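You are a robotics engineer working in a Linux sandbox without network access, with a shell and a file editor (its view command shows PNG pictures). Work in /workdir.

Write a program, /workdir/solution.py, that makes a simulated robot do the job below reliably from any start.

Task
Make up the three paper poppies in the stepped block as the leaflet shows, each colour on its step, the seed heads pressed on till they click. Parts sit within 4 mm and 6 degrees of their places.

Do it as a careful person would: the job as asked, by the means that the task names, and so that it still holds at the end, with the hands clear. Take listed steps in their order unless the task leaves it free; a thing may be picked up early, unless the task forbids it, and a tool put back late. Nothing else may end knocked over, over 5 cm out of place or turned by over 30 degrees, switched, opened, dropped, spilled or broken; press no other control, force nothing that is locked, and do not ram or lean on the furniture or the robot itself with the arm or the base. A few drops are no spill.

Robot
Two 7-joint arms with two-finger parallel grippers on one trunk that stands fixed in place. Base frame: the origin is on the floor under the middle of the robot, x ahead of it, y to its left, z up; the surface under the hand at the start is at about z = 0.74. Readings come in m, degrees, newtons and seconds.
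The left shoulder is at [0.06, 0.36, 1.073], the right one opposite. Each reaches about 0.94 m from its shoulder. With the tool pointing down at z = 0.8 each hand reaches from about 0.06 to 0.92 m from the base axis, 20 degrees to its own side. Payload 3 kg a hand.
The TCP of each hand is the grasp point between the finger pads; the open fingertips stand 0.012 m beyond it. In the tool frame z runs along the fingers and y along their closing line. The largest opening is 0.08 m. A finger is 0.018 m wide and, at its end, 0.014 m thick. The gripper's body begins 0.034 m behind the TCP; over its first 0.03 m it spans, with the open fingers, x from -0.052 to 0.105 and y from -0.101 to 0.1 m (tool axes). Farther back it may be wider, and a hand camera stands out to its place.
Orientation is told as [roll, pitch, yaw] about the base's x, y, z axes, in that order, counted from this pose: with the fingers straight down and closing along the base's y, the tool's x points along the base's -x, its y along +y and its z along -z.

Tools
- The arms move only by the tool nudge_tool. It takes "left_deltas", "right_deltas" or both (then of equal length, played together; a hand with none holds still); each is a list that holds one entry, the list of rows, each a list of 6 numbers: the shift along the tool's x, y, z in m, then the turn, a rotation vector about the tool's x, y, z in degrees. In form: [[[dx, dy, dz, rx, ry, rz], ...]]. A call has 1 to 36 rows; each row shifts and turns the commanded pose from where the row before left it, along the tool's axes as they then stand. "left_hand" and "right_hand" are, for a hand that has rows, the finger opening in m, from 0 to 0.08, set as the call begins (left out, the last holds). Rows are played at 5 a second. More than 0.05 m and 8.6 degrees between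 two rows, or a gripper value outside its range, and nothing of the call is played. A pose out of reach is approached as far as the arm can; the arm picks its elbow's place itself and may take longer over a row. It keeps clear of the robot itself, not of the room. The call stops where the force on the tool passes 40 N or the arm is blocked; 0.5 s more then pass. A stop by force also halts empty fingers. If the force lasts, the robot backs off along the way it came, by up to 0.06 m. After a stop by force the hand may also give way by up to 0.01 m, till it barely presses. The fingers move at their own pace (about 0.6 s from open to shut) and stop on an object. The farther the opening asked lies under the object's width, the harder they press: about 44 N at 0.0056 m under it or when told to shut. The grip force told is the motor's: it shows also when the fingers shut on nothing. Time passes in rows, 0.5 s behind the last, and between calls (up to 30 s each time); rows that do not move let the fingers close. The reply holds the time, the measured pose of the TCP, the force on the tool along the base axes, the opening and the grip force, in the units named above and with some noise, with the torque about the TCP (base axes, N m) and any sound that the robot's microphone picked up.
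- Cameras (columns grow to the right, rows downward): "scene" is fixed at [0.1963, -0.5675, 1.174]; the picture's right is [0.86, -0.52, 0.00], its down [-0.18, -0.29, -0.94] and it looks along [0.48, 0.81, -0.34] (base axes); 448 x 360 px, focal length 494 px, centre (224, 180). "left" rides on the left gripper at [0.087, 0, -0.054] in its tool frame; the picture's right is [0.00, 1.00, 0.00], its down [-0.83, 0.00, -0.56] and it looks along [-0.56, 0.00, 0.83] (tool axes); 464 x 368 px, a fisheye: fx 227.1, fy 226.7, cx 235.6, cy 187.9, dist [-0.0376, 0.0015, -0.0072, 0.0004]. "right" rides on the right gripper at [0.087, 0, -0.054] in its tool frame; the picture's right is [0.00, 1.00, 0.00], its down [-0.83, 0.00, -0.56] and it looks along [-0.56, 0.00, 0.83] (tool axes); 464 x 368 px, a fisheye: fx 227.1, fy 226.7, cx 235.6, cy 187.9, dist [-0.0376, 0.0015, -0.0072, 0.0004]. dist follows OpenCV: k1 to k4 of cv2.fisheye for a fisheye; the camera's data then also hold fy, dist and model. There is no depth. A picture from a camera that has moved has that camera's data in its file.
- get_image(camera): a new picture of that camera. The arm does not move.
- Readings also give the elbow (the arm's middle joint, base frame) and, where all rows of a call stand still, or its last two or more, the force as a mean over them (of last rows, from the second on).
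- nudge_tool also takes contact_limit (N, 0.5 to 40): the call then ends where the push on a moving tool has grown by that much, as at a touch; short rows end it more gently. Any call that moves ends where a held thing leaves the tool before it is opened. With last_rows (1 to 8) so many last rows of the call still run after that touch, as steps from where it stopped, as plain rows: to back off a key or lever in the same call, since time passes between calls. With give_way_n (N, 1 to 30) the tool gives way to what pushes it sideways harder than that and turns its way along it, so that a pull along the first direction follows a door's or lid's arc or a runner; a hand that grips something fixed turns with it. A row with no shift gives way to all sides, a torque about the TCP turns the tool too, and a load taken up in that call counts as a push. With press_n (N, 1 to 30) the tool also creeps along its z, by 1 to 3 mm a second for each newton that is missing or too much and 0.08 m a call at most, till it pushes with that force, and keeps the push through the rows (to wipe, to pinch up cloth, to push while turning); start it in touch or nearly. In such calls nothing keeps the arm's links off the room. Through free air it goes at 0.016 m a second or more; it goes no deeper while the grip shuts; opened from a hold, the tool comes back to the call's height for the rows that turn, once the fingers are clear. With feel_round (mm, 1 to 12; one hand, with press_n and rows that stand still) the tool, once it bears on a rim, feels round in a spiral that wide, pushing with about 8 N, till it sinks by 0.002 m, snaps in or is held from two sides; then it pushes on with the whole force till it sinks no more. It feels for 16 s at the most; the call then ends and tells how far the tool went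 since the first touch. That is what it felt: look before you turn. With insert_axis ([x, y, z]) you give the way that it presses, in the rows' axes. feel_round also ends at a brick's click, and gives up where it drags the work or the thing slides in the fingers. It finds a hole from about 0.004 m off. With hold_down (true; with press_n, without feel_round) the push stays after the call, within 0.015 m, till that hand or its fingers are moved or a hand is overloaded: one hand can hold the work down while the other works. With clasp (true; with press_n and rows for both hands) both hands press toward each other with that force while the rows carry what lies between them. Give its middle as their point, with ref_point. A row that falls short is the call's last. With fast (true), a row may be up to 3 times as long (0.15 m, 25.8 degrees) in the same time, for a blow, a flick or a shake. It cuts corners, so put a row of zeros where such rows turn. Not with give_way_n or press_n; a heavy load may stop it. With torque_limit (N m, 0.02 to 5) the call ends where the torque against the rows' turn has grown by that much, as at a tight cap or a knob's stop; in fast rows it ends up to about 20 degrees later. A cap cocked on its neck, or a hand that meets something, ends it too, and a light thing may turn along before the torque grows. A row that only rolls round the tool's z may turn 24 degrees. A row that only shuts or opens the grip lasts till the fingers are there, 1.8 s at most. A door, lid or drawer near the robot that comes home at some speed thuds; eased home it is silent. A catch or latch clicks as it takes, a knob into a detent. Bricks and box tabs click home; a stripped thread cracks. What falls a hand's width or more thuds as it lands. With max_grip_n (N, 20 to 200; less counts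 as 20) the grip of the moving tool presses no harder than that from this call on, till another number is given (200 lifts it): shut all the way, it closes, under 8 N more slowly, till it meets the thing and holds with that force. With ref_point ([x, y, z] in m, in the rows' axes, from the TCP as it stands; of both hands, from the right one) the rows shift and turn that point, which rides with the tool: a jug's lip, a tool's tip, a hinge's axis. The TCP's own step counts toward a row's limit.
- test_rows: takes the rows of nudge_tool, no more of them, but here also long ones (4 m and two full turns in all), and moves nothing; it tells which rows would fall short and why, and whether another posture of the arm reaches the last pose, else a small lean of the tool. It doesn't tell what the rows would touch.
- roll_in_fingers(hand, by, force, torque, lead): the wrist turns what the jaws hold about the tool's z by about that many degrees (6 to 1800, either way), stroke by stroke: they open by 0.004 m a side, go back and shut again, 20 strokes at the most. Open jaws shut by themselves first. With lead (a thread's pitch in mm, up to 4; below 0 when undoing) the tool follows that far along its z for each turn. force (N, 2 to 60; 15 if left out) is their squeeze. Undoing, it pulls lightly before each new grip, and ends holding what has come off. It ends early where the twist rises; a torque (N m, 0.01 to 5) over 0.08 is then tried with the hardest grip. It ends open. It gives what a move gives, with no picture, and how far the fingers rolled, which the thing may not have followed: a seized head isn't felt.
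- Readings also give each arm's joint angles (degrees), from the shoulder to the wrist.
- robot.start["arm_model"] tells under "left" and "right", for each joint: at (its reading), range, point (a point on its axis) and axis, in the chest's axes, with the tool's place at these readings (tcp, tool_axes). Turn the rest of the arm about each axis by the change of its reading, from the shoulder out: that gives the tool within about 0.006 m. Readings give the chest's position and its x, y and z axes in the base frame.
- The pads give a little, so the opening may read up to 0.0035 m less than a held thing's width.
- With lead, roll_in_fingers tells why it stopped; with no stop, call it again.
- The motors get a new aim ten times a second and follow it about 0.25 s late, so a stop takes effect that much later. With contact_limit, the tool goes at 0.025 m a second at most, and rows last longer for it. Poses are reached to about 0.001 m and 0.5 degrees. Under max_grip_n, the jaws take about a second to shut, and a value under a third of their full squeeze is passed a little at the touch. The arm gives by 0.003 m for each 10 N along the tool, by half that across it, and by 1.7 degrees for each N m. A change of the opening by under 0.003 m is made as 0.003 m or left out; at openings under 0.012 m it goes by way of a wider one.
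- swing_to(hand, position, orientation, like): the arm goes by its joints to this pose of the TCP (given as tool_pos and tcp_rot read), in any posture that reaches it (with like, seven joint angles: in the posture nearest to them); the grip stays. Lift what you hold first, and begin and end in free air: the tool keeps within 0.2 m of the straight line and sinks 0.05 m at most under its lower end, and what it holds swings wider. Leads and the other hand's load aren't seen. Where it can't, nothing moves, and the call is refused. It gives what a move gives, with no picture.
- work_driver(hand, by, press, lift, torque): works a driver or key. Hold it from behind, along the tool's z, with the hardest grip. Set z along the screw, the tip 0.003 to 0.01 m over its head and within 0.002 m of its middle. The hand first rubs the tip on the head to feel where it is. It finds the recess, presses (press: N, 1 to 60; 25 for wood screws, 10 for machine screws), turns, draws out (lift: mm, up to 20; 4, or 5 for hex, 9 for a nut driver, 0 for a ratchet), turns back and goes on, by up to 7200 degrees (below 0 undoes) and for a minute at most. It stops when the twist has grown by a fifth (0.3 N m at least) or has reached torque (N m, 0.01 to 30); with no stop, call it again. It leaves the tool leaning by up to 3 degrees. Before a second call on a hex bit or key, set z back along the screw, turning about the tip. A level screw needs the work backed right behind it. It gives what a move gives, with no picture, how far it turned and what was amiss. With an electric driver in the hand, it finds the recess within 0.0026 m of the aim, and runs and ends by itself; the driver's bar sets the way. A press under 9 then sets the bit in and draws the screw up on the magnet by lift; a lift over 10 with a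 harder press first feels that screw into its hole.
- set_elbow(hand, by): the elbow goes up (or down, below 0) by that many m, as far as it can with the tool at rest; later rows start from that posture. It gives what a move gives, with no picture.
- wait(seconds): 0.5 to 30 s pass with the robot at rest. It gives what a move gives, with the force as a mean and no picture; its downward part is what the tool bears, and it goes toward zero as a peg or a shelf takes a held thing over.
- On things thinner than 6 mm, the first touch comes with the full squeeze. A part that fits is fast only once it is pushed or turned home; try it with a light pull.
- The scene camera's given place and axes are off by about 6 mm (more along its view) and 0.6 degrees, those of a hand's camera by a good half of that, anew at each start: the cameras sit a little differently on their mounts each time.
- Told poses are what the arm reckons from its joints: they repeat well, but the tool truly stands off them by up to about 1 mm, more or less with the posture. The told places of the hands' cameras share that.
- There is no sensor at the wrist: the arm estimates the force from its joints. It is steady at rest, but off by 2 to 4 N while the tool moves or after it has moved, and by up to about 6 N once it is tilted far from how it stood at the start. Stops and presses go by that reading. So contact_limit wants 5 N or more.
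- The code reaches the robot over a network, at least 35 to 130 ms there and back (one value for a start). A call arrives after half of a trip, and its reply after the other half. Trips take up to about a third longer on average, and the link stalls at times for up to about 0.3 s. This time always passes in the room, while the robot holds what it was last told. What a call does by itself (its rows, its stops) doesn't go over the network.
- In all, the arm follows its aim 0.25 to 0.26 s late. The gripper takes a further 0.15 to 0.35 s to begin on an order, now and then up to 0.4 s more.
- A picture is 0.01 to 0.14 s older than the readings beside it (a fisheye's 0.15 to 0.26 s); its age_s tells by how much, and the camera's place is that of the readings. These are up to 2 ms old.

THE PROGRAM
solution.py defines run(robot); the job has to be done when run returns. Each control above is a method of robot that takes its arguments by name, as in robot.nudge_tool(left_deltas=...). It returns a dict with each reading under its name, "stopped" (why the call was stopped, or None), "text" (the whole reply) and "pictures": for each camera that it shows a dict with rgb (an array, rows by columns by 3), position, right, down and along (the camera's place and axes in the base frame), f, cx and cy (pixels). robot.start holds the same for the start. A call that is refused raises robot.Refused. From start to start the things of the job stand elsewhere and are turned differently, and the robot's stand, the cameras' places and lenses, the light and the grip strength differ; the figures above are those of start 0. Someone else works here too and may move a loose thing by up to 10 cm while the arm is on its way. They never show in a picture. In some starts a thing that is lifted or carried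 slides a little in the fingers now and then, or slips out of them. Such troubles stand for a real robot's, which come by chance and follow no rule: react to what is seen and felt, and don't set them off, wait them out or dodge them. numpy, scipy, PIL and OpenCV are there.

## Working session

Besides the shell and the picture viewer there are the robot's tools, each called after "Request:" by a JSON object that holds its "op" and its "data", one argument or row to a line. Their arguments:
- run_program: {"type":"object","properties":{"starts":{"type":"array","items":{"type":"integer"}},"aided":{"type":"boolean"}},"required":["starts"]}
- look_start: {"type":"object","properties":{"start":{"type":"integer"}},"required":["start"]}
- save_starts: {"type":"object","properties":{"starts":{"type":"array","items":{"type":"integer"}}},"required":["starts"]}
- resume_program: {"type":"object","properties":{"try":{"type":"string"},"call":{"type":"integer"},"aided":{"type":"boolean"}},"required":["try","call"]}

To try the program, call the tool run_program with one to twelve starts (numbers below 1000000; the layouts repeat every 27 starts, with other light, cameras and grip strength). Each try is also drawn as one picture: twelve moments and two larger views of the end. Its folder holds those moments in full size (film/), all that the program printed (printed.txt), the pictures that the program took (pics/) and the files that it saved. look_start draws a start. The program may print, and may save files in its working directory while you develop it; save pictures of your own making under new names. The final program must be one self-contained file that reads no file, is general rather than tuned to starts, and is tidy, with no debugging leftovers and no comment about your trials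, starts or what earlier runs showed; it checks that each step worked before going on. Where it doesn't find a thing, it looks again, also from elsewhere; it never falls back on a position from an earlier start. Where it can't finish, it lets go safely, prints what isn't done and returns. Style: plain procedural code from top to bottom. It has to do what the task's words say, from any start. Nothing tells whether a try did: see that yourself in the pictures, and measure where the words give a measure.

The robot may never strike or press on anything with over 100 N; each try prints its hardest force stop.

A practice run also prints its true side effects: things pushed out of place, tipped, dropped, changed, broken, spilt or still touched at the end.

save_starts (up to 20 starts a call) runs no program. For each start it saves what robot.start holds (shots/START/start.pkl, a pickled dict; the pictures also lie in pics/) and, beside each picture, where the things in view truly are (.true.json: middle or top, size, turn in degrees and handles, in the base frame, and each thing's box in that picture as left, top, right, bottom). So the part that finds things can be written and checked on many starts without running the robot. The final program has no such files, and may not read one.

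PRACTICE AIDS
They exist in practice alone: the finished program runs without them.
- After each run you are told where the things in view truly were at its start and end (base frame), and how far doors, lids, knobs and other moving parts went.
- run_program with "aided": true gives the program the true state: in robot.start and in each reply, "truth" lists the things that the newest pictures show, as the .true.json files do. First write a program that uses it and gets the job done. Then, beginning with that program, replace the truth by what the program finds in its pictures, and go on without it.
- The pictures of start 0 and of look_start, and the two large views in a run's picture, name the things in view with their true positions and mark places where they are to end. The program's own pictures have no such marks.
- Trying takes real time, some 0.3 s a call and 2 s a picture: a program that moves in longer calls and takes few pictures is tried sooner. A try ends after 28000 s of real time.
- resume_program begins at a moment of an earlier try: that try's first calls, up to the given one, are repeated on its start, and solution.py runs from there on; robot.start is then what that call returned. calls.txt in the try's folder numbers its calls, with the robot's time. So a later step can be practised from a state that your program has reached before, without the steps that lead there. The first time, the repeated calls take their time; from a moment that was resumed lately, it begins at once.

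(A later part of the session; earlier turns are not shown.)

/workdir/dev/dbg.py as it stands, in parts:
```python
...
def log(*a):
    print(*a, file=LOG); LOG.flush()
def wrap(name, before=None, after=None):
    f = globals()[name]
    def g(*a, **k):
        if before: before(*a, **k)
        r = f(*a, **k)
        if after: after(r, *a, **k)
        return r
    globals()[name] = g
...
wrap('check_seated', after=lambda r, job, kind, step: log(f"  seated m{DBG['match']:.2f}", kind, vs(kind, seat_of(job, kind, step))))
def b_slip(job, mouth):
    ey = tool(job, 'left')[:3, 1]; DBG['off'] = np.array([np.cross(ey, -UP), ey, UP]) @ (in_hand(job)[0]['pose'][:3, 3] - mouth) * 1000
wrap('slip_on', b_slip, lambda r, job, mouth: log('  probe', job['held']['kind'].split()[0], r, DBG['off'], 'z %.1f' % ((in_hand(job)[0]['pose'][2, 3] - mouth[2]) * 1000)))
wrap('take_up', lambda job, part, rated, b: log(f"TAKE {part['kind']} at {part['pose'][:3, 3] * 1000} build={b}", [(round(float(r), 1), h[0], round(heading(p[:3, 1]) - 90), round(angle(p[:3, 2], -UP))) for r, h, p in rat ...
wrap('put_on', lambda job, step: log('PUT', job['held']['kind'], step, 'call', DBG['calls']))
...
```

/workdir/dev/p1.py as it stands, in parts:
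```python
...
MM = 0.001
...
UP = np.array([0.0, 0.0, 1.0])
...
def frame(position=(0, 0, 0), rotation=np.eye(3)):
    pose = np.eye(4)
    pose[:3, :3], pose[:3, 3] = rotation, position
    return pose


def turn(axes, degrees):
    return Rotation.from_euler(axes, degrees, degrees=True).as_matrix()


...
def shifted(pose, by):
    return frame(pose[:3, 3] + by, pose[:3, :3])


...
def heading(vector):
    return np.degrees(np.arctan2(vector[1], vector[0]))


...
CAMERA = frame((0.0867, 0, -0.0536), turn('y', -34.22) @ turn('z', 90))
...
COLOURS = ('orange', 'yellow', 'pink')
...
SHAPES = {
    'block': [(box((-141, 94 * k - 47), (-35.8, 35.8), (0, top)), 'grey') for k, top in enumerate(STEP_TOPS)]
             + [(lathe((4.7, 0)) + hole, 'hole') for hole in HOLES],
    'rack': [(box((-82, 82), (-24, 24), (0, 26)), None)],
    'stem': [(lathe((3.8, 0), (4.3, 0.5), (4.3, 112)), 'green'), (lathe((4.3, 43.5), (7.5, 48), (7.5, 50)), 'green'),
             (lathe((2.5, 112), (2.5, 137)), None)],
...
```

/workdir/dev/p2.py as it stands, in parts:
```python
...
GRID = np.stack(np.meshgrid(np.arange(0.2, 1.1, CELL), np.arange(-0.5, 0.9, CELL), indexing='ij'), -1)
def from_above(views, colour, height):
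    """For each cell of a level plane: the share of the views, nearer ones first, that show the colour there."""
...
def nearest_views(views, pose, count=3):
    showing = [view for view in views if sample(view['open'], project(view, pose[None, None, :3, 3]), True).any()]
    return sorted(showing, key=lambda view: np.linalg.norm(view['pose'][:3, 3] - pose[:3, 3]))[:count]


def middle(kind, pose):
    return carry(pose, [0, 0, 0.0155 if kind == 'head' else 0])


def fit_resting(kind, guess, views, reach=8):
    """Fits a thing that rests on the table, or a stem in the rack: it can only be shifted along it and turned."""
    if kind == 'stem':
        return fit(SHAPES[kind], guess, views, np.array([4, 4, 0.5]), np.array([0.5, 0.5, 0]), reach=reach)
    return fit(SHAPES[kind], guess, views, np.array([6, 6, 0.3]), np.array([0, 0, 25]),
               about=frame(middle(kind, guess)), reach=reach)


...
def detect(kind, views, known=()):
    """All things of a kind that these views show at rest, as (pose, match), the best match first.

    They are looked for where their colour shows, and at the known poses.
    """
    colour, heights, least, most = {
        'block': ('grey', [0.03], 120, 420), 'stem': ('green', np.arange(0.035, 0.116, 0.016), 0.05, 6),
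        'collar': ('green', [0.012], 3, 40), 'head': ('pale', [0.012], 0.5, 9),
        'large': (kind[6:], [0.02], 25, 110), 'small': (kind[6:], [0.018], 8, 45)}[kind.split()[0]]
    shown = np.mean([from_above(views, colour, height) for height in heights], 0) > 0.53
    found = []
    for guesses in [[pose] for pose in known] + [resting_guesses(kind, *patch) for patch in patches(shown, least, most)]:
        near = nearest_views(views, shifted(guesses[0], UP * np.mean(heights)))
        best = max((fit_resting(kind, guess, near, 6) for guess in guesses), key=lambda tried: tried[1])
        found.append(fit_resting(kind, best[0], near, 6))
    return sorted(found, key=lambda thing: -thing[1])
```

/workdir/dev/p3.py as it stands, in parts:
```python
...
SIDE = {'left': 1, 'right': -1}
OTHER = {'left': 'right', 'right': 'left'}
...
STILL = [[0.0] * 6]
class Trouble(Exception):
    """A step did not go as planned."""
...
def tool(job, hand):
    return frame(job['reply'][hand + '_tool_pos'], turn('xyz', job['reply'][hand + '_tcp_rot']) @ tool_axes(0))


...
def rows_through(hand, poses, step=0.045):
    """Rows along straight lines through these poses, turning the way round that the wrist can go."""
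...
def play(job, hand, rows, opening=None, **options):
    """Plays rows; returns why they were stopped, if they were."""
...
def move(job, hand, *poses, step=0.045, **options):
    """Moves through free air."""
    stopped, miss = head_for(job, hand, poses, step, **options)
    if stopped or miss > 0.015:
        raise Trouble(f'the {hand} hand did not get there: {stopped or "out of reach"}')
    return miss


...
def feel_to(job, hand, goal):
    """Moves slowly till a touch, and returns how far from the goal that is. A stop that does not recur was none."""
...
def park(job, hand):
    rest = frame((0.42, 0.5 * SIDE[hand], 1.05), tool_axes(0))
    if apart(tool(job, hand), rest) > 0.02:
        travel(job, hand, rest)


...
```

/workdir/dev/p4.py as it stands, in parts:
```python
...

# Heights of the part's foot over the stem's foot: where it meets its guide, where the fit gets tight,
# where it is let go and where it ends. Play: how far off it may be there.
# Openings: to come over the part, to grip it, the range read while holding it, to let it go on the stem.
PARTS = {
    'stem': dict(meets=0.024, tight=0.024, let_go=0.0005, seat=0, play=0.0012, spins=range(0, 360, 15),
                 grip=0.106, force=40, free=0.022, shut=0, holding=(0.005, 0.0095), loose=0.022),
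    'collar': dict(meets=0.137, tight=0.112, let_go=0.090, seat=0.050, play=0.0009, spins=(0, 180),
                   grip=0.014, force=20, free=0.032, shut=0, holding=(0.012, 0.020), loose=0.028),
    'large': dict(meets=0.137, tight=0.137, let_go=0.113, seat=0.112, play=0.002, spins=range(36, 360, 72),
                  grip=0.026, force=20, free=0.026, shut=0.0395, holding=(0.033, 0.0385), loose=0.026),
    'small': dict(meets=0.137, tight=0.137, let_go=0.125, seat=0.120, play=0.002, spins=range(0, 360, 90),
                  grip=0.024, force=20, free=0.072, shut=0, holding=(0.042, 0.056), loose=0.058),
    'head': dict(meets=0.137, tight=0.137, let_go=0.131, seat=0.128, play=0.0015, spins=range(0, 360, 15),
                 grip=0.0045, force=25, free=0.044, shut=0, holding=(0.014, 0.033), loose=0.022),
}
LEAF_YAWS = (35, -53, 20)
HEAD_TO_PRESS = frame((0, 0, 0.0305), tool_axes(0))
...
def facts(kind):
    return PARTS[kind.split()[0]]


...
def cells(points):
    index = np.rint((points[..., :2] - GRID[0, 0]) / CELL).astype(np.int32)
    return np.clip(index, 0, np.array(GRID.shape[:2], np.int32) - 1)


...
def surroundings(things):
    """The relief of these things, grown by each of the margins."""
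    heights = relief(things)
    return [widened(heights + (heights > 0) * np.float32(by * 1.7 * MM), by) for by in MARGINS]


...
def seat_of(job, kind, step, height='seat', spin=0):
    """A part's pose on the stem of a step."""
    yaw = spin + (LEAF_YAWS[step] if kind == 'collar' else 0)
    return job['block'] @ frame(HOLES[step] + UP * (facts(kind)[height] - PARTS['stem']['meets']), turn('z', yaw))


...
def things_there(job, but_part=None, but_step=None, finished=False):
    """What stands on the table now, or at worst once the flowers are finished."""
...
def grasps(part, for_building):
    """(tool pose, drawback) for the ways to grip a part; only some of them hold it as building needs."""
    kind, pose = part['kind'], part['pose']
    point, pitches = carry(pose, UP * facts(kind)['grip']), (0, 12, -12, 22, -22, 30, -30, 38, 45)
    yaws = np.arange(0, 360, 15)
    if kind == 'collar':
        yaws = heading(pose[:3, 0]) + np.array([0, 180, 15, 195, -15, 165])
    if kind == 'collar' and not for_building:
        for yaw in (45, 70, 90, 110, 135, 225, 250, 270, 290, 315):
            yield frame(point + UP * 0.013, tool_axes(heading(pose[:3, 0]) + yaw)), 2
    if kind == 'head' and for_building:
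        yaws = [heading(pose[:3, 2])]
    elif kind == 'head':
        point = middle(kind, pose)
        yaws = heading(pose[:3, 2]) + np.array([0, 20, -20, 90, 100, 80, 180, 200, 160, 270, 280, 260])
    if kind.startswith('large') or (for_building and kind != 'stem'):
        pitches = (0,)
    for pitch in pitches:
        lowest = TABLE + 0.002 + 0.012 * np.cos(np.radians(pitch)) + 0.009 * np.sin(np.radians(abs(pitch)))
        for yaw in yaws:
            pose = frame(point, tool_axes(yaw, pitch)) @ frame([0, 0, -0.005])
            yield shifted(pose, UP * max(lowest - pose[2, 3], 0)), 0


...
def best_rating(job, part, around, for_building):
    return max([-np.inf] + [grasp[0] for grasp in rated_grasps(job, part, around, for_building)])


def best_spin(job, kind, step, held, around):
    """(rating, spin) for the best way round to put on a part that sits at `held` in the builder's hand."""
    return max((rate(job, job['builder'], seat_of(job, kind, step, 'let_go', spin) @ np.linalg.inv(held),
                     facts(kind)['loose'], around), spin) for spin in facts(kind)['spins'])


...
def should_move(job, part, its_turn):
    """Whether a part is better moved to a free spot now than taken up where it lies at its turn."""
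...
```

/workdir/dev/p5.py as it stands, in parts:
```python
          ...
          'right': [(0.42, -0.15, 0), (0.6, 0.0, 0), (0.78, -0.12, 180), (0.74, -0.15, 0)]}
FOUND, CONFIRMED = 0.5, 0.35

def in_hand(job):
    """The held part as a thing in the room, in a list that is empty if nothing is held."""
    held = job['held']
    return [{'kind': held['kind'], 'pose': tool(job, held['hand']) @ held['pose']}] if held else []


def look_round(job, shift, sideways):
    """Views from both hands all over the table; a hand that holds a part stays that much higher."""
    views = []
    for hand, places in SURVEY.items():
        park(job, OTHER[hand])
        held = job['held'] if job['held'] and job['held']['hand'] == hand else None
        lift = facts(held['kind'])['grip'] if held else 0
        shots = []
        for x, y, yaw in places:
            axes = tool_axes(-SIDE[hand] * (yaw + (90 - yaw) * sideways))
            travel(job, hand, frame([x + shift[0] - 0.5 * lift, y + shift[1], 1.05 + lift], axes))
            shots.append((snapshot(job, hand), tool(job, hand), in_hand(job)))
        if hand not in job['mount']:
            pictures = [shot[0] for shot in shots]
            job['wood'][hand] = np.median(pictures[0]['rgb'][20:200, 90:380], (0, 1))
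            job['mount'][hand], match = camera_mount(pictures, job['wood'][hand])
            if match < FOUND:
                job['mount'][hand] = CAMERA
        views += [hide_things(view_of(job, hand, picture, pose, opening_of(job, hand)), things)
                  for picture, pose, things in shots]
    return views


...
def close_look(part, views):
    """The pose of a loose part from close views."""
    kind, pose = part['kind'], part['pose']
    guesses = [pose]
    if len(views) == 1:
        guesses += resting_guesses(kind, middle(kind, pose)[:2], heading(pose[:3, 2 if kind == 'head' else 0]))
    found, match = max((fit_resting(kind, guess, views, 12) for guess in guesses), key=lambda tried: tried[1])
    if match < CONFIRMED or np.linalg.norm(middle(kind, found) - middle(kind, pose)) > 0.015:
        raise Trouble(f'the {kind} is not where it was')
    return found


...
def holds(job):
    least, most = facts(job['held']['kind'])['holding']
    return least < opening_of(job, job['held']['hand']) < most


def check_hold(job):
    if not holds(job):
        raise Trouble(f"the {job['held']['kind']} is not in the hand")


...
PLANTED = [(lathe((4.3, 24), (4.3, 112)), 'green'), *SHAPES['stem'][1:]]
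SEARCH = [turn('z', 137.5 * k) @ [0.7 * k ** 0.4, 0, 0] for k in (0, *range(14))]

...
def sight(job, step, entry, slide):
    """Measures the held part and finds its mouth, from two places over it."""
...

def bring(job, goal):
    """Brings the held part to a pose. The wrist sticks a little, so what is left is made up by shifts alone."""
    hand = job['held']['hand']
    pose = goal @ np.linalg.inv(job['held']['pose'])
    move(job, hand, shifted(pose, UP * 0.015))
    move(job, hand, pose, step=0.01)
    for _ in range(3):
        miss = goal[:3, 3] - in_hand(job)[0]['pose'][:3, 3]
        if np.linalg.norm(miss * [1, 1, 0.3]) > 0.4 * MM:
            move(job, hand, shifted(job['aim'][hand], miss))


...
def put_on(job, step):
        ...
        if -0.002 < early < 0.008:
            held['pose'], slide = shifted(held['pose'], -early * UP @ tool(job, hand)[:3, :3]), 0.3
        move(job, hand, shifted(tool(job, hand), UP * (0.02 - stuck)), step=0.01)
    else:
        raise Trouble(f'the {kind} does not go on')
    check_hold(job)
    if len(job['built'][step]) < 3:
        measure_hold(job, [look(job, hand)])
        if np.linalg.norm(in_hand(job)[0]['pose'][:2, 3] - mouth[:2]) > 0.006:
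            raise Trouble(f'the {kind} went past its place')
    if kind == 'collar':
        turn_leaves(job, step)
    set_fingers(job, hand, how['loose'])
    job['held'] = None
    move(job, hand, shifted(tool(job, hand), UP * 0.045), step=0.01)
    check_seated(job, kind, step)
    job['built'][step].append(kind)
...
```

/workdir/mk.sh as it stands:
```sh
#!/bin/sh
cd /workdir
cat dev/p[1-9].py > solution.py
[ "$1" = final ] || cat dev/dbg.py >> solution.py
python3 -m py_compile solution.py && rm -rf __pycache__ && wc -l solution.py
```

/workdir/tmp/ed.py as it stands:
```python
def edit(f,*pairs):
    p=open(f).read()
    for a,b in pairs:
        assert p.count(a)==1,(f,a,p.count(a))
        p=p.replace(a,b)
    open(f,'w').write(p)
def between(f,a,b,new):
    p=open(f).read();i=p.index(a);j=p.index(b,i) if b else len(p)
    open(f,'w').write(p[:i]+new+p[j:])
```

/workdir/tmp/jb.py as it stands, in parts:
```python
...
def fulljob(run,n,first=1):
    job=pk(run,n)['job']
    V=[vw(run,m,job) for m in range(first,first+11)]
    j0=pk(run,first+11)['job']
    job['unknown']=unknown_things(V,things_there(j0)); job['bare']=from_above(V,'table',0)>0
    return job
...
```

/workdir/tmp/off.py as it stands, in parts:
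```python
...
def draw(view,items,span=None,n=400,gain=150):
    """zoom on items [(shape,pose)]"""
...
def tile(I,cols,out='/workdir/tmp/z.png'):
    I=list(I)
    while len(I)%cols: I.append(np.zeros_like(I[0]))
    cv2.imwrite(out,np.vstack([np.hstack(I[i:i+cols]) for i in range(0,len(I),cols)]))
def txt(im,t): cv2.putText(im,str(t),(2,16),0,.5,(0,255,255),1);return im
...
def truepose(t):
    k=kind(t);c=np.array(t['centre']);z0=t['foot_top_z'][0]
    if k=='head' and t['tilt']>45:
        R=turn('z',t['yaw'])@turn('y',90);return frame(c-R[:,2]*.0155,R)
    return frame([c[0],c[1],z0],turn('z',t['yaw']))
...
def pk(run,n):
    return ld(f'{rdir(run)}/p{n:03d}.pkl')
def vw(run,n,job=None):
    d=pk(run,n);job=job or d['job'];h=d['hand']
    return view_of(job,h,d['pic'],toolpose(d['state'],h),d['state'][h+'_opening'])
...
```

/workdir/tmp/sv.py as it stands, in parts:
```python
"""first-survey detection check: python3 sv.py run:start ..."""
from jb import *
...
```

```bash
cd /workdir && cat > tmp/x1.py <<'EOF'
exec(open('tmp/ed.py').read())
between('dev/p4.py', '# Heights of the part', 'LEAF_YAWS', '''# Heights of the part's foot over the stem's foot: where it meets its guide, where the fit gets tight,
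# where it is let go and where it ends. Play: how far off it may be there. Taps: rounds, and tries in each.
# Openings: to come over the part, to grip it, the range read while holding it, to let it go on the stem.
PARTS = {
    'stem': dict(meets=0.024, tight=0.024, let_go=0.0005, seat=0, play=0.0011, taps=(4, 4), spins=range(0, 360, 15),
                 grip=0.106, force=40, free=0.022, shut=0, holding=(0.005, 0.0095), loose=0.022),
    'collar': dict(meets=0.137, tight=0.113, let_go=0.090, seat=0.050, play=0.0005, taps=(3, 16), spins=(0, 180),
                   grip=0.014, force=20, free=0.025, shut=0, holding=(0.012, 0.020), loose=0.028),
    'large': dict(meets=0.137, tight=0.137, let_go=0.113, seat=0.112, play=0.002, taps=(2, 3), spins=range(36, 360, 72),
                  grip=0.026, force=20, free=0.026, shut=0.0395, holding=(0.033, 0.0385), loose=0.026),
    'small': dict(meets=0.137, tight=0.137, let_go=0.1285, seat=0.120, play=0.002, taps=(2, 3), spins=range(0, 360, 90),
                  grip=0.024, force=20, free=0.072, shut=0, holding=(0.042, 0.056), loose=0.072),
    'head': dict(meets=0.137, tight=0.137, let_go=0.131, seat=0.128, play=0.0013, taps=(4, 3), spins=range(0, 360, 15),
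                 grip=0.0045, force=25, free=0.044, shut=0, holding=(0.014, 0.033), loose=0.022),
}
''')
edit('dev/p4.py', ("(0, 12, -12, 22, -22, 30, -30, 38, 45)", "(0, 12, -12, 22, -22, 26, 30, -30, 34, 38, 45)"))
edit('dev/p5.py', ("SEARCH = [turn('z', 137.5 * k) @ [0.7 * k ** 0.4, 0, 0] for k in (0, *range(14))]",
 "SPIRAL = np.array([turn('z', 137.5 * k) @ [0.65 * (k % 16) ** 0.5, 0, 0] for k in range(48)])"))
between('dev/p5.py', 'def bring(job, goal):', '    check_hold(job)\n    if len(job[\'built\'][step]) < 3:', '''def foot(job):
    return in_hand(job)[0]['pose'][:3, 3]


def steer(job, point):
    """Shifts the held part's foot to a point; that may take a few goes, since the wrist sticks a little."""
    hand = job['held']['hand']
    for _ in range(3):
        if np.linalg.norm((point - foot(job)) * [1, 1, 0.3]) > 0.35 * MM:
            move(job, hand, shifted(job['aim'][hand], point - foot(job)), step=0.01)


def slip_on(job, mouth, offsets):
    """Tries to lower the held part from over its mouth to where it is let go; returns whether it got there.

    At the tight place it is only pushed 4 mm on, which the arm's give turns into a light tap if it is off.
    The tap tells the foot's true height, and the next one is made at the next offset.
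    """
    held = job['held']
    hand, how = held['hand'], facts(held['kind'])
    tight, end = (mouth + UP * (how[place] - how['meets']) for place in ('tight', 'let_go'))

    def lower_to(height):
        feel_to(job, hand, shifted(job['aim'][hand], UP * (height - foot(job)[2])))
        return foot(job)[2] - height < 0.004

    if how['tight'] < how['meets'] and not lower_to(tight[2] + 0.003):
        return False
    for offset in offsets:
        steer(job, tight + offset + UP * 0.003)
        over = job['aim'][hand]
        pushed = shifted(over, UP * (tight[2] - 0.004 - foot(job)[2]))
        stopped = play(job, hand, rows_through(hand, [over, pushed], 0.002) + STILL * 2)
        job['aim'][hand] = tool(job, hand) if stopped else pushed
        if foot(job)[2] < tight[2] - 0.002 and lower_to(end[2]):
            return True
        early = foot(job)[2] - tight[2]
        if stopped or not holds(job) or not -0.005 < early < 0.008:
            break
        held['pose'] = shifted(held['pose'], -early * UP @ tool(job, hand)[:3, :3])
        move(job, hand, shifted(over, UP * early), step=0.01)
    return False


def put_on(job, step):
    held = job['held']
    kind, hand, how = held['kind'], held['hand'], facts(held['kind'])
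    rating, spin = best_spin(job, kind, step, held['pose'], surroundings(things_there(job, but_step=step)))
    if rating == -np.inf:
        held['for_building'] = kind in ('stem', 'head')
        raise Trouble(f'the hand cannot bring the {kind} to its place')
    entry, (rounds, taps) = seat_of(job, kind, step, 'meets', spin), how['taps']
    park(job, OTHER[hand])
    for k in range(rounds):
        mouth = sight(job, step, entry, 0.3 if k else 1)
        over = frame(mouth + UP * 0.003, entry[:3, :3]) @ np.linalg.inv(held['pose'])
        move(job, hand, shifted(over, UP * 0.015))
        move(job, hand, over, step=0.01)
        steer(job, mouth + UP * 0.003)
        if slip_on(job, mouth, how['play'] * SPIRAL[k * taps:][:taps]):
            break
        move(job, hand, shifted(tool(job, hand), UP * (mouth[2] + 0.02 - foot(job)[2])), step=0.01)
    else:
        held['for_building'] = kind in ('stem', 'head')
        raise Trouble(f'the {kind} does not go on')
''')
edit('dev/p5.py', ("np.linalg.norm(in_hand(job)[0]['pose'][:2, 3] - mouth[:2]) > 0.006", "np.linalg.norm((foot(job) - mouth)[:2]) > 0.006"))
between('dev/dbg.py', 'def b_slip', "wrap('take_up'", '''def b_slip(job, mouth, offsets): DBG['taps'] = 0
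def a_steer(r, job, point): DBG['taps'] = DBG.get('taps', 0) + 1; DBG['off'] = (foot(job) - point) * 1000
wrap('steer', after=a_steer)
wrap('slip_on', b_slip, lambda r, job, mouth, offsets: log('  probe', job['held']['kind'].split()[0], r, 'taps', DBG['taps'], 'off', offsets[min(DBG['taps'], len(offsets)) - 1][:2] * 1000, 'err', DBG['off'], 'z %.1f' % ((foot(job)[2] - mouth[2]) * 1000)))
''')
EOF
python3 tmp/x1.py && ./mk.sh && cat tmp/off.py | head -50; ls runs | tr '\n' ' '; nproc
```

```text
1322 solution.py
import sys,os,pickle; sys.path[:0]=['/workdir/dev','/workdir/tmp']
import glob
for f in sorted(glob.glob('/workdir/dev/p[1-9].py')): exec(compile(open(f).read(),f,'exec'))
np.set_printoptions(precision=2,suppress=True,linewidth=200)
def ld(f): return pickle.load(open(f,'rb'))
def toolpose(st,h): return frame(st[h+'_tool_pos'],turn('xyz',st[h+'_tcp_rot'])@np.diag([-1.,1,-1]))
def woodof(pic): return np.median(pic['rgb'][20:200,90:380].reshape(-1,3).astype(np.float32),0)
def draw(view,items,span=None,n=400,gain=150):
    """zoom on items [(shape,pose)]"""
    allp=np.vstack([carry(p,q) for s,p in items[:1] for q,_ in s]);uv=project(view,allp)
    c=(uv.min(0)+uv.max(0))/2;span=span or max(uv.max(0)-uv.min(0))*1.15+10;sc=n/span
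    u,v=np.meshgrid(np.arange(n),np.arange(n))
    m=np.stack([c[0]-(u-n/2)/sc,c[1]-(v-n/2)/sc],-1).astype(np.float32)
    im=cv2.remap(view['rgb'],m[...,0],m[...,1],cv2.INTER_CUBIC)
    im=np.ascontiguousarray(np.clip(im*[1.17,1,.75]*gain,0,255).astype(np.uint8)[:,:,::-1])
    for s,p in items:
        P,N,px,off=edges(s,p,view,2.5)
        for q,o in zip(project(view,P),off):
            x=((c-q)*sc+n/2).round().astype(int)
            cv2.circle(im,tuple(int(a) for a in x),1,(255,255,0) if abs(o)<1.5 else (0,0,255),-1)
    return im
def tile(I,cols,out='/workdir/tmp/z.png'):
    I=list(I)
    while len(I)%cols: I.append(np.zeros_like(I[0]))
    cv2.imwrite(out,np.vstack([np.hstack(I[i:i+cols]) for i in range(0,len(I),cols)]))
def txt(im,t): cv2.putText(im,str(t),(2,16),0,.5,(0,255,255),1);return im
def dpose(a,b):
    d=np.linalg.inv(a)@b;return np.r_[d[:3,3]*1000,Rotation.from_matrix(d[:3,:3]).as_rotvec(degrees=True)]
def kind(t):
    n=t['name']
    return n.replace(' petal cup','') if 'cup' in n else n.split()[-1]
def truepose(t):
    k=kind(t);c=np.array(t['centre']);z0=t['foot_top_z'][0]
    if k=='head' and t['tilt']>45:
        R=turn('z',t['yaw'])@turn('y',90);return frame(c-R[:,2]*.0155,R)
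    return frame([c[0],c[1],z0],turn('z',t['yaw']))
def descend(cost,x,step=.5,rounds=3):
    x=np.array(x,float);c=cost(x)
    for r in range(rounds):
        for i in range(len(x)):
            for sg in(1,-1):
                ok=False
                while True:
                    y=x.copy();y[i]+=sg*step;d=cost(y)
                    if d<c: x,c,ok=y,d,True
                    else: break
                if ok: break
        step*=.6
    return x,c
def ecost(o,cap=2.5): return np.minimum(np.nan_to_num(o,nan=cap)**2,cap*cap)
002_start1 004_start0 005_start0 006_start0 007_start0 008_start0 009_start27 010_start0 011_start0 012_start0 013_start15 013_start2 013_start4 013_start5 014_start27 014_start9 015_start27 016_start0 017_start0 018_start1 018_start3 018_start4 018_start6 018_start7 018_start8 019_start8 020_start10 020_start11 020_start12 020_start13 020_start14 020_start15 020_start16 020_start17 020_start18 020_start2 020_start5 020_start9 021_start10 022_start10 023_start10 024_start10 024_start11 024_start12 024_start13 024_start14 024_start5 025_start5 026_start5 2
```

```bash
cd /workdir && python3 - <<'EOF'
exec(open('tmp/ed.py').read())
edit('dev/p5.py', ("        steer(job, mouth + UP * 0.003)\n        if slip_on", "        if slip_on"))
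EOF
sed -n 50,80p tmp/off.py; cd tmp && time python3 sv.py 20:15 20:10 20:13 20:17 18:1 18:7 | sed 's/np.float64//g' | cut -c1-700
```

```text
def ecost(o,cap=2.5): return np.minimum(np.nan_to_num(o,nan=cap)**2,cap*cap)
def surveyviews(run,pat='s*.pkl'):
    D=[ld(f) for f in sorted(glob.glob(f'/workdir/runs/{run}/{pat}'))];V=[];TR={}
    for h,ds in(('left',D[:6]),('right',D[6:])):
        wood=woodof(ds[0]['pic']);M,q=camera_mount([d['pic'] for d in ds],wood)
        for d in ds:
            T=toolpose(d['state'],h);V.append(hide(make_view(d['pic'],T@M,wood),finger_pieces(.08)+PALM,T))
            for t in d['truth']: TR[t['name'],tuple(t['centre'])]=t
    return V,list(TR.values())
def report(k,found,TR):
    o=[]
    for p,q in found:
        ts=[t for t in TR if kind(t)==k];c=middle(k,p)
        t=min(ts,key=lambda t:np.linalg.norm(c[:2]-t['centre'][:2]));e=np.linalg.norm(c[:2]-t['centre'][:2])*1000
        ax=p[:3,2] if k=='head' else p[:3,0];per={'collar':180}.get(k,360)
        ye=(heading(ax)-t['yaw']+per/2)%per-per/2 if k in('head','collar','block') else 0
        o.append(f'{q:.2f}/{e:.1f}mm/{ye:.0f}' if e<15 else f'[{q:.2f} FALSE {c[0]:.2f},{c[1]:.2f}]')
    return f'{k}: '+'  '.join(o)

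def rdir(run):
    return glob.glob(f'/workdir/runs/{run[0]:03d}_start{run[1]}' if isinstance(run,tuple) else f'/workdir/runs/{run:03d}_start*')[0]
def pk(run,n):
    return ld(f'{rdir(run)}/p{n:03d}.pkl')
def vw(run,n,job=None):
    d=pk(run,n);job=job or d['job'];h=d['hand']
    return view_of(job,h,d['pic'],toolpose(d['state'],h),d['state'][h+'_opening'])
def raw(run,ns,cols=3,sc=1.2):
    I=[]
    for n in ns:
        d=pk(run,n);i=cv2.resize(d['pic']['rgb'][::-1,::-1,::-1],None,fx=sc,fy=sc,interpolation=cv2.INTER_CUBIC)
        i=np.clip(i*(150/np.percentile(i,80)),0,255).astype(np.uint8)
(20, 15) ['stem [(0.5, [0.814, 0.233]), (0.52, [0.813, 0.181]), (0.0, [0.811, 0.129])] false []', 'collar [(0.55, [0.687, 0.216])] false []', 'head [(0.56, [0.739, 0.338])] false []', 'small yellow [(0.59, [0.782, 0.002])] false []']
(20, 10) ['stem [(0.62, [0.775, 0.138])] false []', 'collar [(0.61, [0.555, 0.054])] false []']
(20, 13) ['stem [(0.58, [0.804, -0.083])] false []', 'head [(0.41, [0.707, 0.072])] false []']
(20, 17) ['stem [(0.55, [0.801, 0.123]), (0.57, [0.802, 0.071])] false []', 'head [(0.56, [0.74, -0.081])] false []']
(18, 1) ['stem [(0.59, [0.799, 0.007]), (0.59, [0.806, -0.045]), (0.61, [0.812, -0.096])] false []', 'collar [(0.62, [0.746, 0.099])] false []']
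(18, 7) ['stem [(0.48, [0.813, 0.012])] false []', 'head [(0.6, [0.566, 0.099])] false []']
real	0m13.994s
user	0m26.479s
sys	0m0.518s
```

```bash
cd /workdir/tmp && cat > t1.py <<'EOF'
from jb import *
I=[]
for r,c in (((20,15),(0.811,0.129)),((20,15),(.814,.233)),((20,13),(0.707,0.072))):
    job=pk(r,12)['job'];V=[vw(r,m,job) for m in range(1,12)]
    TR=list({(t['name'],tuple(t['centre'])):t for m in range(1,12) for t in pk(r,m)['truth']}.values())
    t=min(TR,key=lambda t:np.linalg.norm(np.array(t['centre'][:2])-c)+(9 if 'rack' in t['name'] or 'stand' in t['name'] else 0));k=kind(t);P=truepose(t)
    print(t['name'],t['centre'])
    hs=np.arange(0.035, 0.116, 0.016) if k=='stem' else [.012]
    S=np.mean([from_above(V,'green' if k=='stem' else 'pale',h) for h in hs],0)
    i,j=cells(np.array(c)); print(S[i-3:i+4,j-3:j+4].round(2))
    near=nearest_views(V,shifted(P,UP*np.mean(hs)))
    for v in near:
        p,m=fit_resting(k,P,[v],6)
        I.append(txt(draw(v,[(SHAPES[k],P)],n=300),f'{m:.2f}'))
    print(fit_resting(k,P,near,6)[1])
tile(I,3)
EOF
python3 t1.py
```

```text
poppy stem [0.811, 0.129, 0.814]
[[0.14 0.38 0.49 0.47 0.24 0.11 0.08]
 [0.19 0.42 0.58 0.53 0.32 0.08 0.08]
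 [0.21 0.52 0.62 0.64 0.46 0.23 0.18]
 [0.28 0.47 0.71 0.76 0.64 0.38 0.23]
 [0.34 0.57 0.74 0.65 0.67 0.44 0.26]
 [0.29 0.36 0.6  0.6  0.53 0.32 0.18]
 [0.18 0.19 0.44 0.41 0.45 0.31 0.11]]
0.5169491525423728
poppy stem [0.814, 0.233, 0.814]
[[0.13 0.31 0.36 0.32 0.14 0.09 0.08]
 [0.23 0.46 0.51 0.44 0.34 0.18 0.29]
 [0.25 0.34 0.53 0.59 0.78 0.43 0.33]
 [0.28 0.38 0.65 0.78 0.72 0.61 0.47]
 [0.22 0.48 0.77 0.77 0.74 0.58 0.42]
 [0.32 0.38 0.53 0.57 0.44 0.31 0.23]
 [0.38 0.37 0.35 0.37 0.24 0.12 0.08]]
0.49193548387096775
seed head [0.707, 0.072, 0.749]
[[0.67 0.79 0.84 1.   1.   1.   0.96]
 [0.79 0.79 1.   1.   1.   1.   0.9 ]
 [0.79 0.79 1.   1.   1.   0.94 0.9 ]
 [0.52 0.86 1.   1.   1.   0.9  0.77]
 [0.13 0.58 0.85 0.98 0.89 0.45 0.26]
 [0.07 0.09 0.34 0.64 0.63 0.23 0.23]
 [0.   0.   0.   0.06 0.23 0.23 0.06]]
0.4050632911392405
```

View /workdir/tmp/z.png

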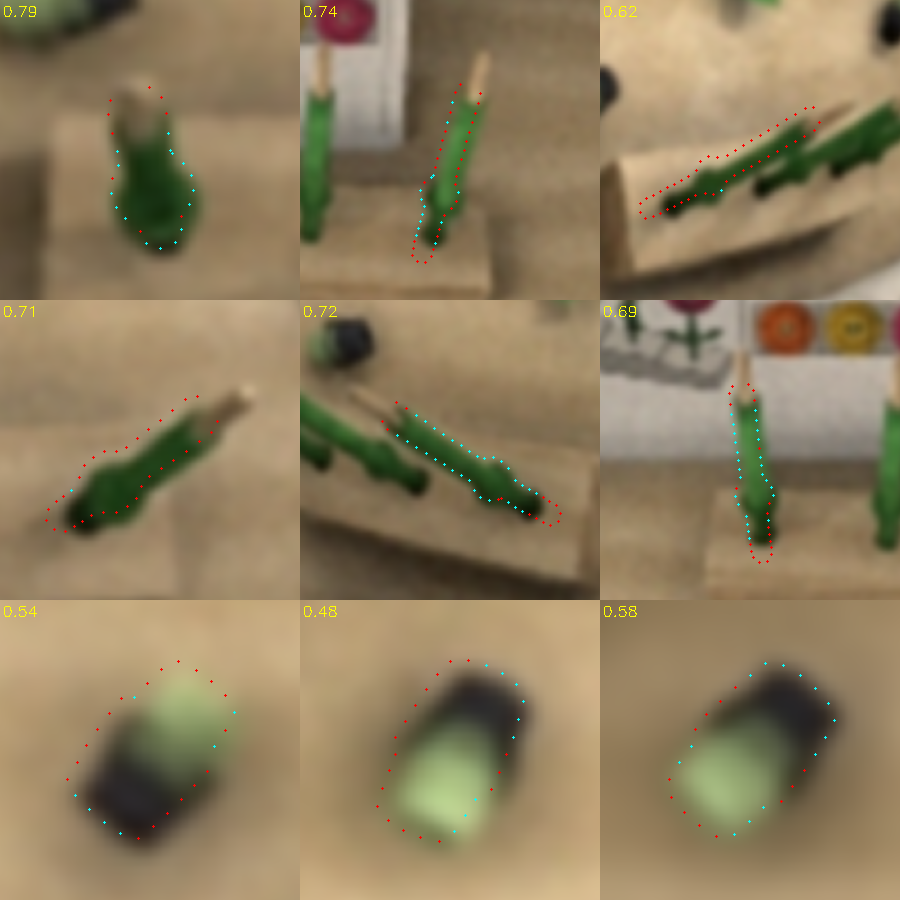

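```bash
cd /workdir && python3 - <<'EOF'
exec(open('tmp/ed.py').read())
edit('dev/p2.py', ("""    shown = np.mean([from_above(views, colour, height) for height in heights], 0) > 0.53
    found = []
""", """    share = np.mean([from_above(views, colour, height) for height in heights], 0)
    shown = (share > 0.5) & (GRID[..., 0] > 0.3)
    if kind == 'stem':
        share = cv2.GaussianBlur(share, (0, 0), 1)
        shown &= share == cv2.dilate(share, np.ones((9, 9), np.uint8))
    found = []
"""))
EOF
cd tmp && cat > sv.py <<'EOF'
"""first-survey detection check: python3 sv.py run:start ..."""
from jb import *
from multiprocessing import Pool
import sys
def one(r):
    job=pk(r,12)['job'];V=[vw(r,m,job) for m in range(1,12)]
    TR=list({(t['name'],tuple(t['centre'])):t for m in range(1,12) for t in pk(r,m)['truth']}.values())
    out={}
    for k in ['block','stem','collar','head']+[a+' '+c for a in('large','small') for c in COLOURS]:
        F=detect(k,V);ts=[t for t in TR if kind(t)==k]
        ms=[max([0]+[m for p,m in F if np.linalg.norm(middle(k,p)[:2]-t['centre'][:2])<.006]) for t in ts]
        fs=[(round(float(m),2),tuple(p[:2,3].round(2).tolist())) for p,m in F if m>.27 and all(np.linalg.norm(middle(k,p)[:2]-t['centre'][:2])>.012 for t in ts)]
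        o=out.setdefault(k.split()[0],[[],[]]);o[0]+=[round(float(m),2) for m in ms];o[1]+=fs
    return r,out
if __name__=='__main__':
    R=[tuple(map(int,a.split(':'))) for a in sys.argv[1:]]
    A=Pool(2).map(one,R)
    for k in A[0][1]:
        print(k,'worst true',sorted((m,r[1]) for r,o in A for m in o[k][0])[:5],'best false',sorted(((f,r[1]) for r,o in A for f in o[k][1]),reverse=True)[:6])
EOF
time python3 sv.py 18:1 18:3 18:4 18:6 18:7 18:8 20:2 20:5 20:9 20:10 20:11 20:12 20:13 20:14 20:15 20:16 20:17 20:18
```

```text
block worst true [(0.58, 16), (0.63, 11), (0.66, 2), (0.7, 15), (0.71, 10)] best false []
stem worst true [(0.0, 15), (0.45, 6), (0.48, 2), (0.48, 7), (0.5, 15)] best false []
collar worst true [(0.55, 15), (0.6, 16), (0.62, 1), (0.62, 10), (0.64, 7)] best false []
head worst true [(0.41, 13), (0.44, 15), (0.48, 16), (0.52, 17), (0.53, 8)] best false [((0.36, (0.51, 0.52)), 16), ((0.34, (0.49, 0.33)), 10), ((0.34, (0.48, 0.04)), 7), ((0.34, (0.4, 0.27)), 11), ((0.33, (0.75, 0.29)), 1), ((0.32, (0.88, 0.86)), 15)]
large worst true [(0.64, 15), (0.69, 7), (0.71, 13), (0.73, 15), (0.73, 16)] best false []
small worst true [(0.59, 15), (0.64, 7), (0.65, 11), (0.65, 13), (0.68, 11)] best false []
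real	0m42.166s
user	1m22.307s
sys	0m1.122s
```

```bash
cd /workdir/tmp && cat > t1.py <<'EOF'
from jb import *
r=(20,15)
job=pk(r,12)['job'];V=[vw(r,m,job) for m in range(1,12)]
for p,m in detect('stem',V): print(p[:3,3]*1000,m)
print([(job['mount'][h]-CAMERA)[:3,3]*1000 for h in SIDE])
TR=list({(t['name'],tuple(t['centre'])):t for m in range(1,12) for t in pk(r,m)['truth']}.values())
print([t['centre'] for t in TR if kind(t)=='stem'])
for t in TR:
    if kind(t)=='stem':
        P=truepose(t)
        for v in nearest_views(V,shifted(P,UP*.075),5):
            p,m=fit_resting('stem',P,[v],6); print(v['pose'][:3,3].round(2),(p-P)[:3,3]*1000,m)
EOF
python3 t1.py
```

```text
[813.44 178.58 745.83] 0.5327868852459017
[815.45 124.84 746.14] 0.5
[816.14 234.31 745.93] 0.5
[array([ 2.87, -0.48,  0.01]), array([-2.56,  0.27, -3.72])]
[[0.814, 0.233, 0.814], [0.813, 0.181, 0.814], [0.811, 0.129, 0.814]]
[0.87 0.14 1.11] [ 3.17  0.62 -0.  ] 0.7058823529411765
[0.88 0.42 1.1 ] [ 1.89  1.38 -0.01] 0.717391304347826
[0.61 0.2  1.1 ] [-2.47 -2.2  -0.02] 0.6888888888888889
[0.65 0.55 1.1 ] [-3.17 -1.37 -0.  ] 0.6875
[ 0.86 -0.12  1.11] [ 3.18 -1.37 -0.04] 0.48936170212765956
[0.87 0.14 1.11] [ 2.83  1.01 -0.01] 0.6538461538461539
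[0.61 0.2  1.1 ] [-3.16 -1.97 -0.02] 0.7391304347826086
[0.88 0.42 1.1 ] [ 1.6   2.07 -0.03] 0.673469387755102
[ 0.86 -0.12  1.11] [ 3.36 -2.26 -0.05] 0.42857142857142855
[0.52 0.   1.11] [-2.51 -1.15 -0.05] 0.7027027027027027
[0.87 0.14 1.11] [ 2.51  0.78 -0.01] 0.7916666666666666
[0.61 0.2  1.1 ] [-1.76 -2.08 -0.  ] 0.7391304347826086
[ 0.86 -0.12  1.11] [ 4.12 -2.31 -0.05] 0.6170212765957447
[0.88 0.42 1.1 ] [ 2.14  1.54 -0.03] 0.6041666666666666
[ 0.66 -0.15  1.11] [-2.82 -1.56 -0.05] 0.5
```

```bash
cd /workdir && python3 - <<'EOF'
exec(open('tmp/ed.py').read())
edit('dev/p5.py', ("FOUND, CONFIRMED = 0.5, 0.35", "FOUND = 0.38"), ("match < CONFIRMED", "match < FOUND"))
EOF
cd tmp && cat > t1.py <<'EOF'
from jb import *
import sys,time
def one(r):
    job=fulljob(r,12)
    print(r,job['builder'],job['block'][:2,3].round(2),round(heading(job['block'][:3,0])))
    for p in job['loose']:
        if p['kind']=='stem': continue
        now=surroundings(things_there(job,p)); later=surroundings(things_there(job,p,finished=True))
        a,b,c,d=best_rating(job,p,now,True),best_rating(job,p,later,True),best_rating(job,p,now,False),best_rating(job,p,later,False)
        if min(a,b)<2.5: print('   ',p['kind'],p['pose'][:2,3].round(3),'build now/later %.1f %.1f move now/later %.1f %.1f'%(a,b,c,d),should_move(job,p,False))
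for a in sys.argv[1:]: one(tuple(map(int,a.split(':'))))
EOF
python3 t1.py 24:14
```

```text
(24, 14) left [0.65 0.28] 96
    collar [0.69 0.49] build now/later 2.2 2.1 move now/later 2.3 2.1 False
    small orange [0.8  0.34] build now/later 2.6 1.6 move now/later 3.1 1.6 True
    head [0.54 0.15] build now/later 1.9 1.9 move now/later 2.9 2.9 True
    head [ 0.84 -0.02] build now/later -inf -inf move now/later -inf -0.7 False
    large pink [0.79 0.5 ] build now/later 2.4 2.4 move now/later 2.4 2.4 False
```

```bash
cd /workdir && ./mk.sh
```

```text
1325 solution.py
```

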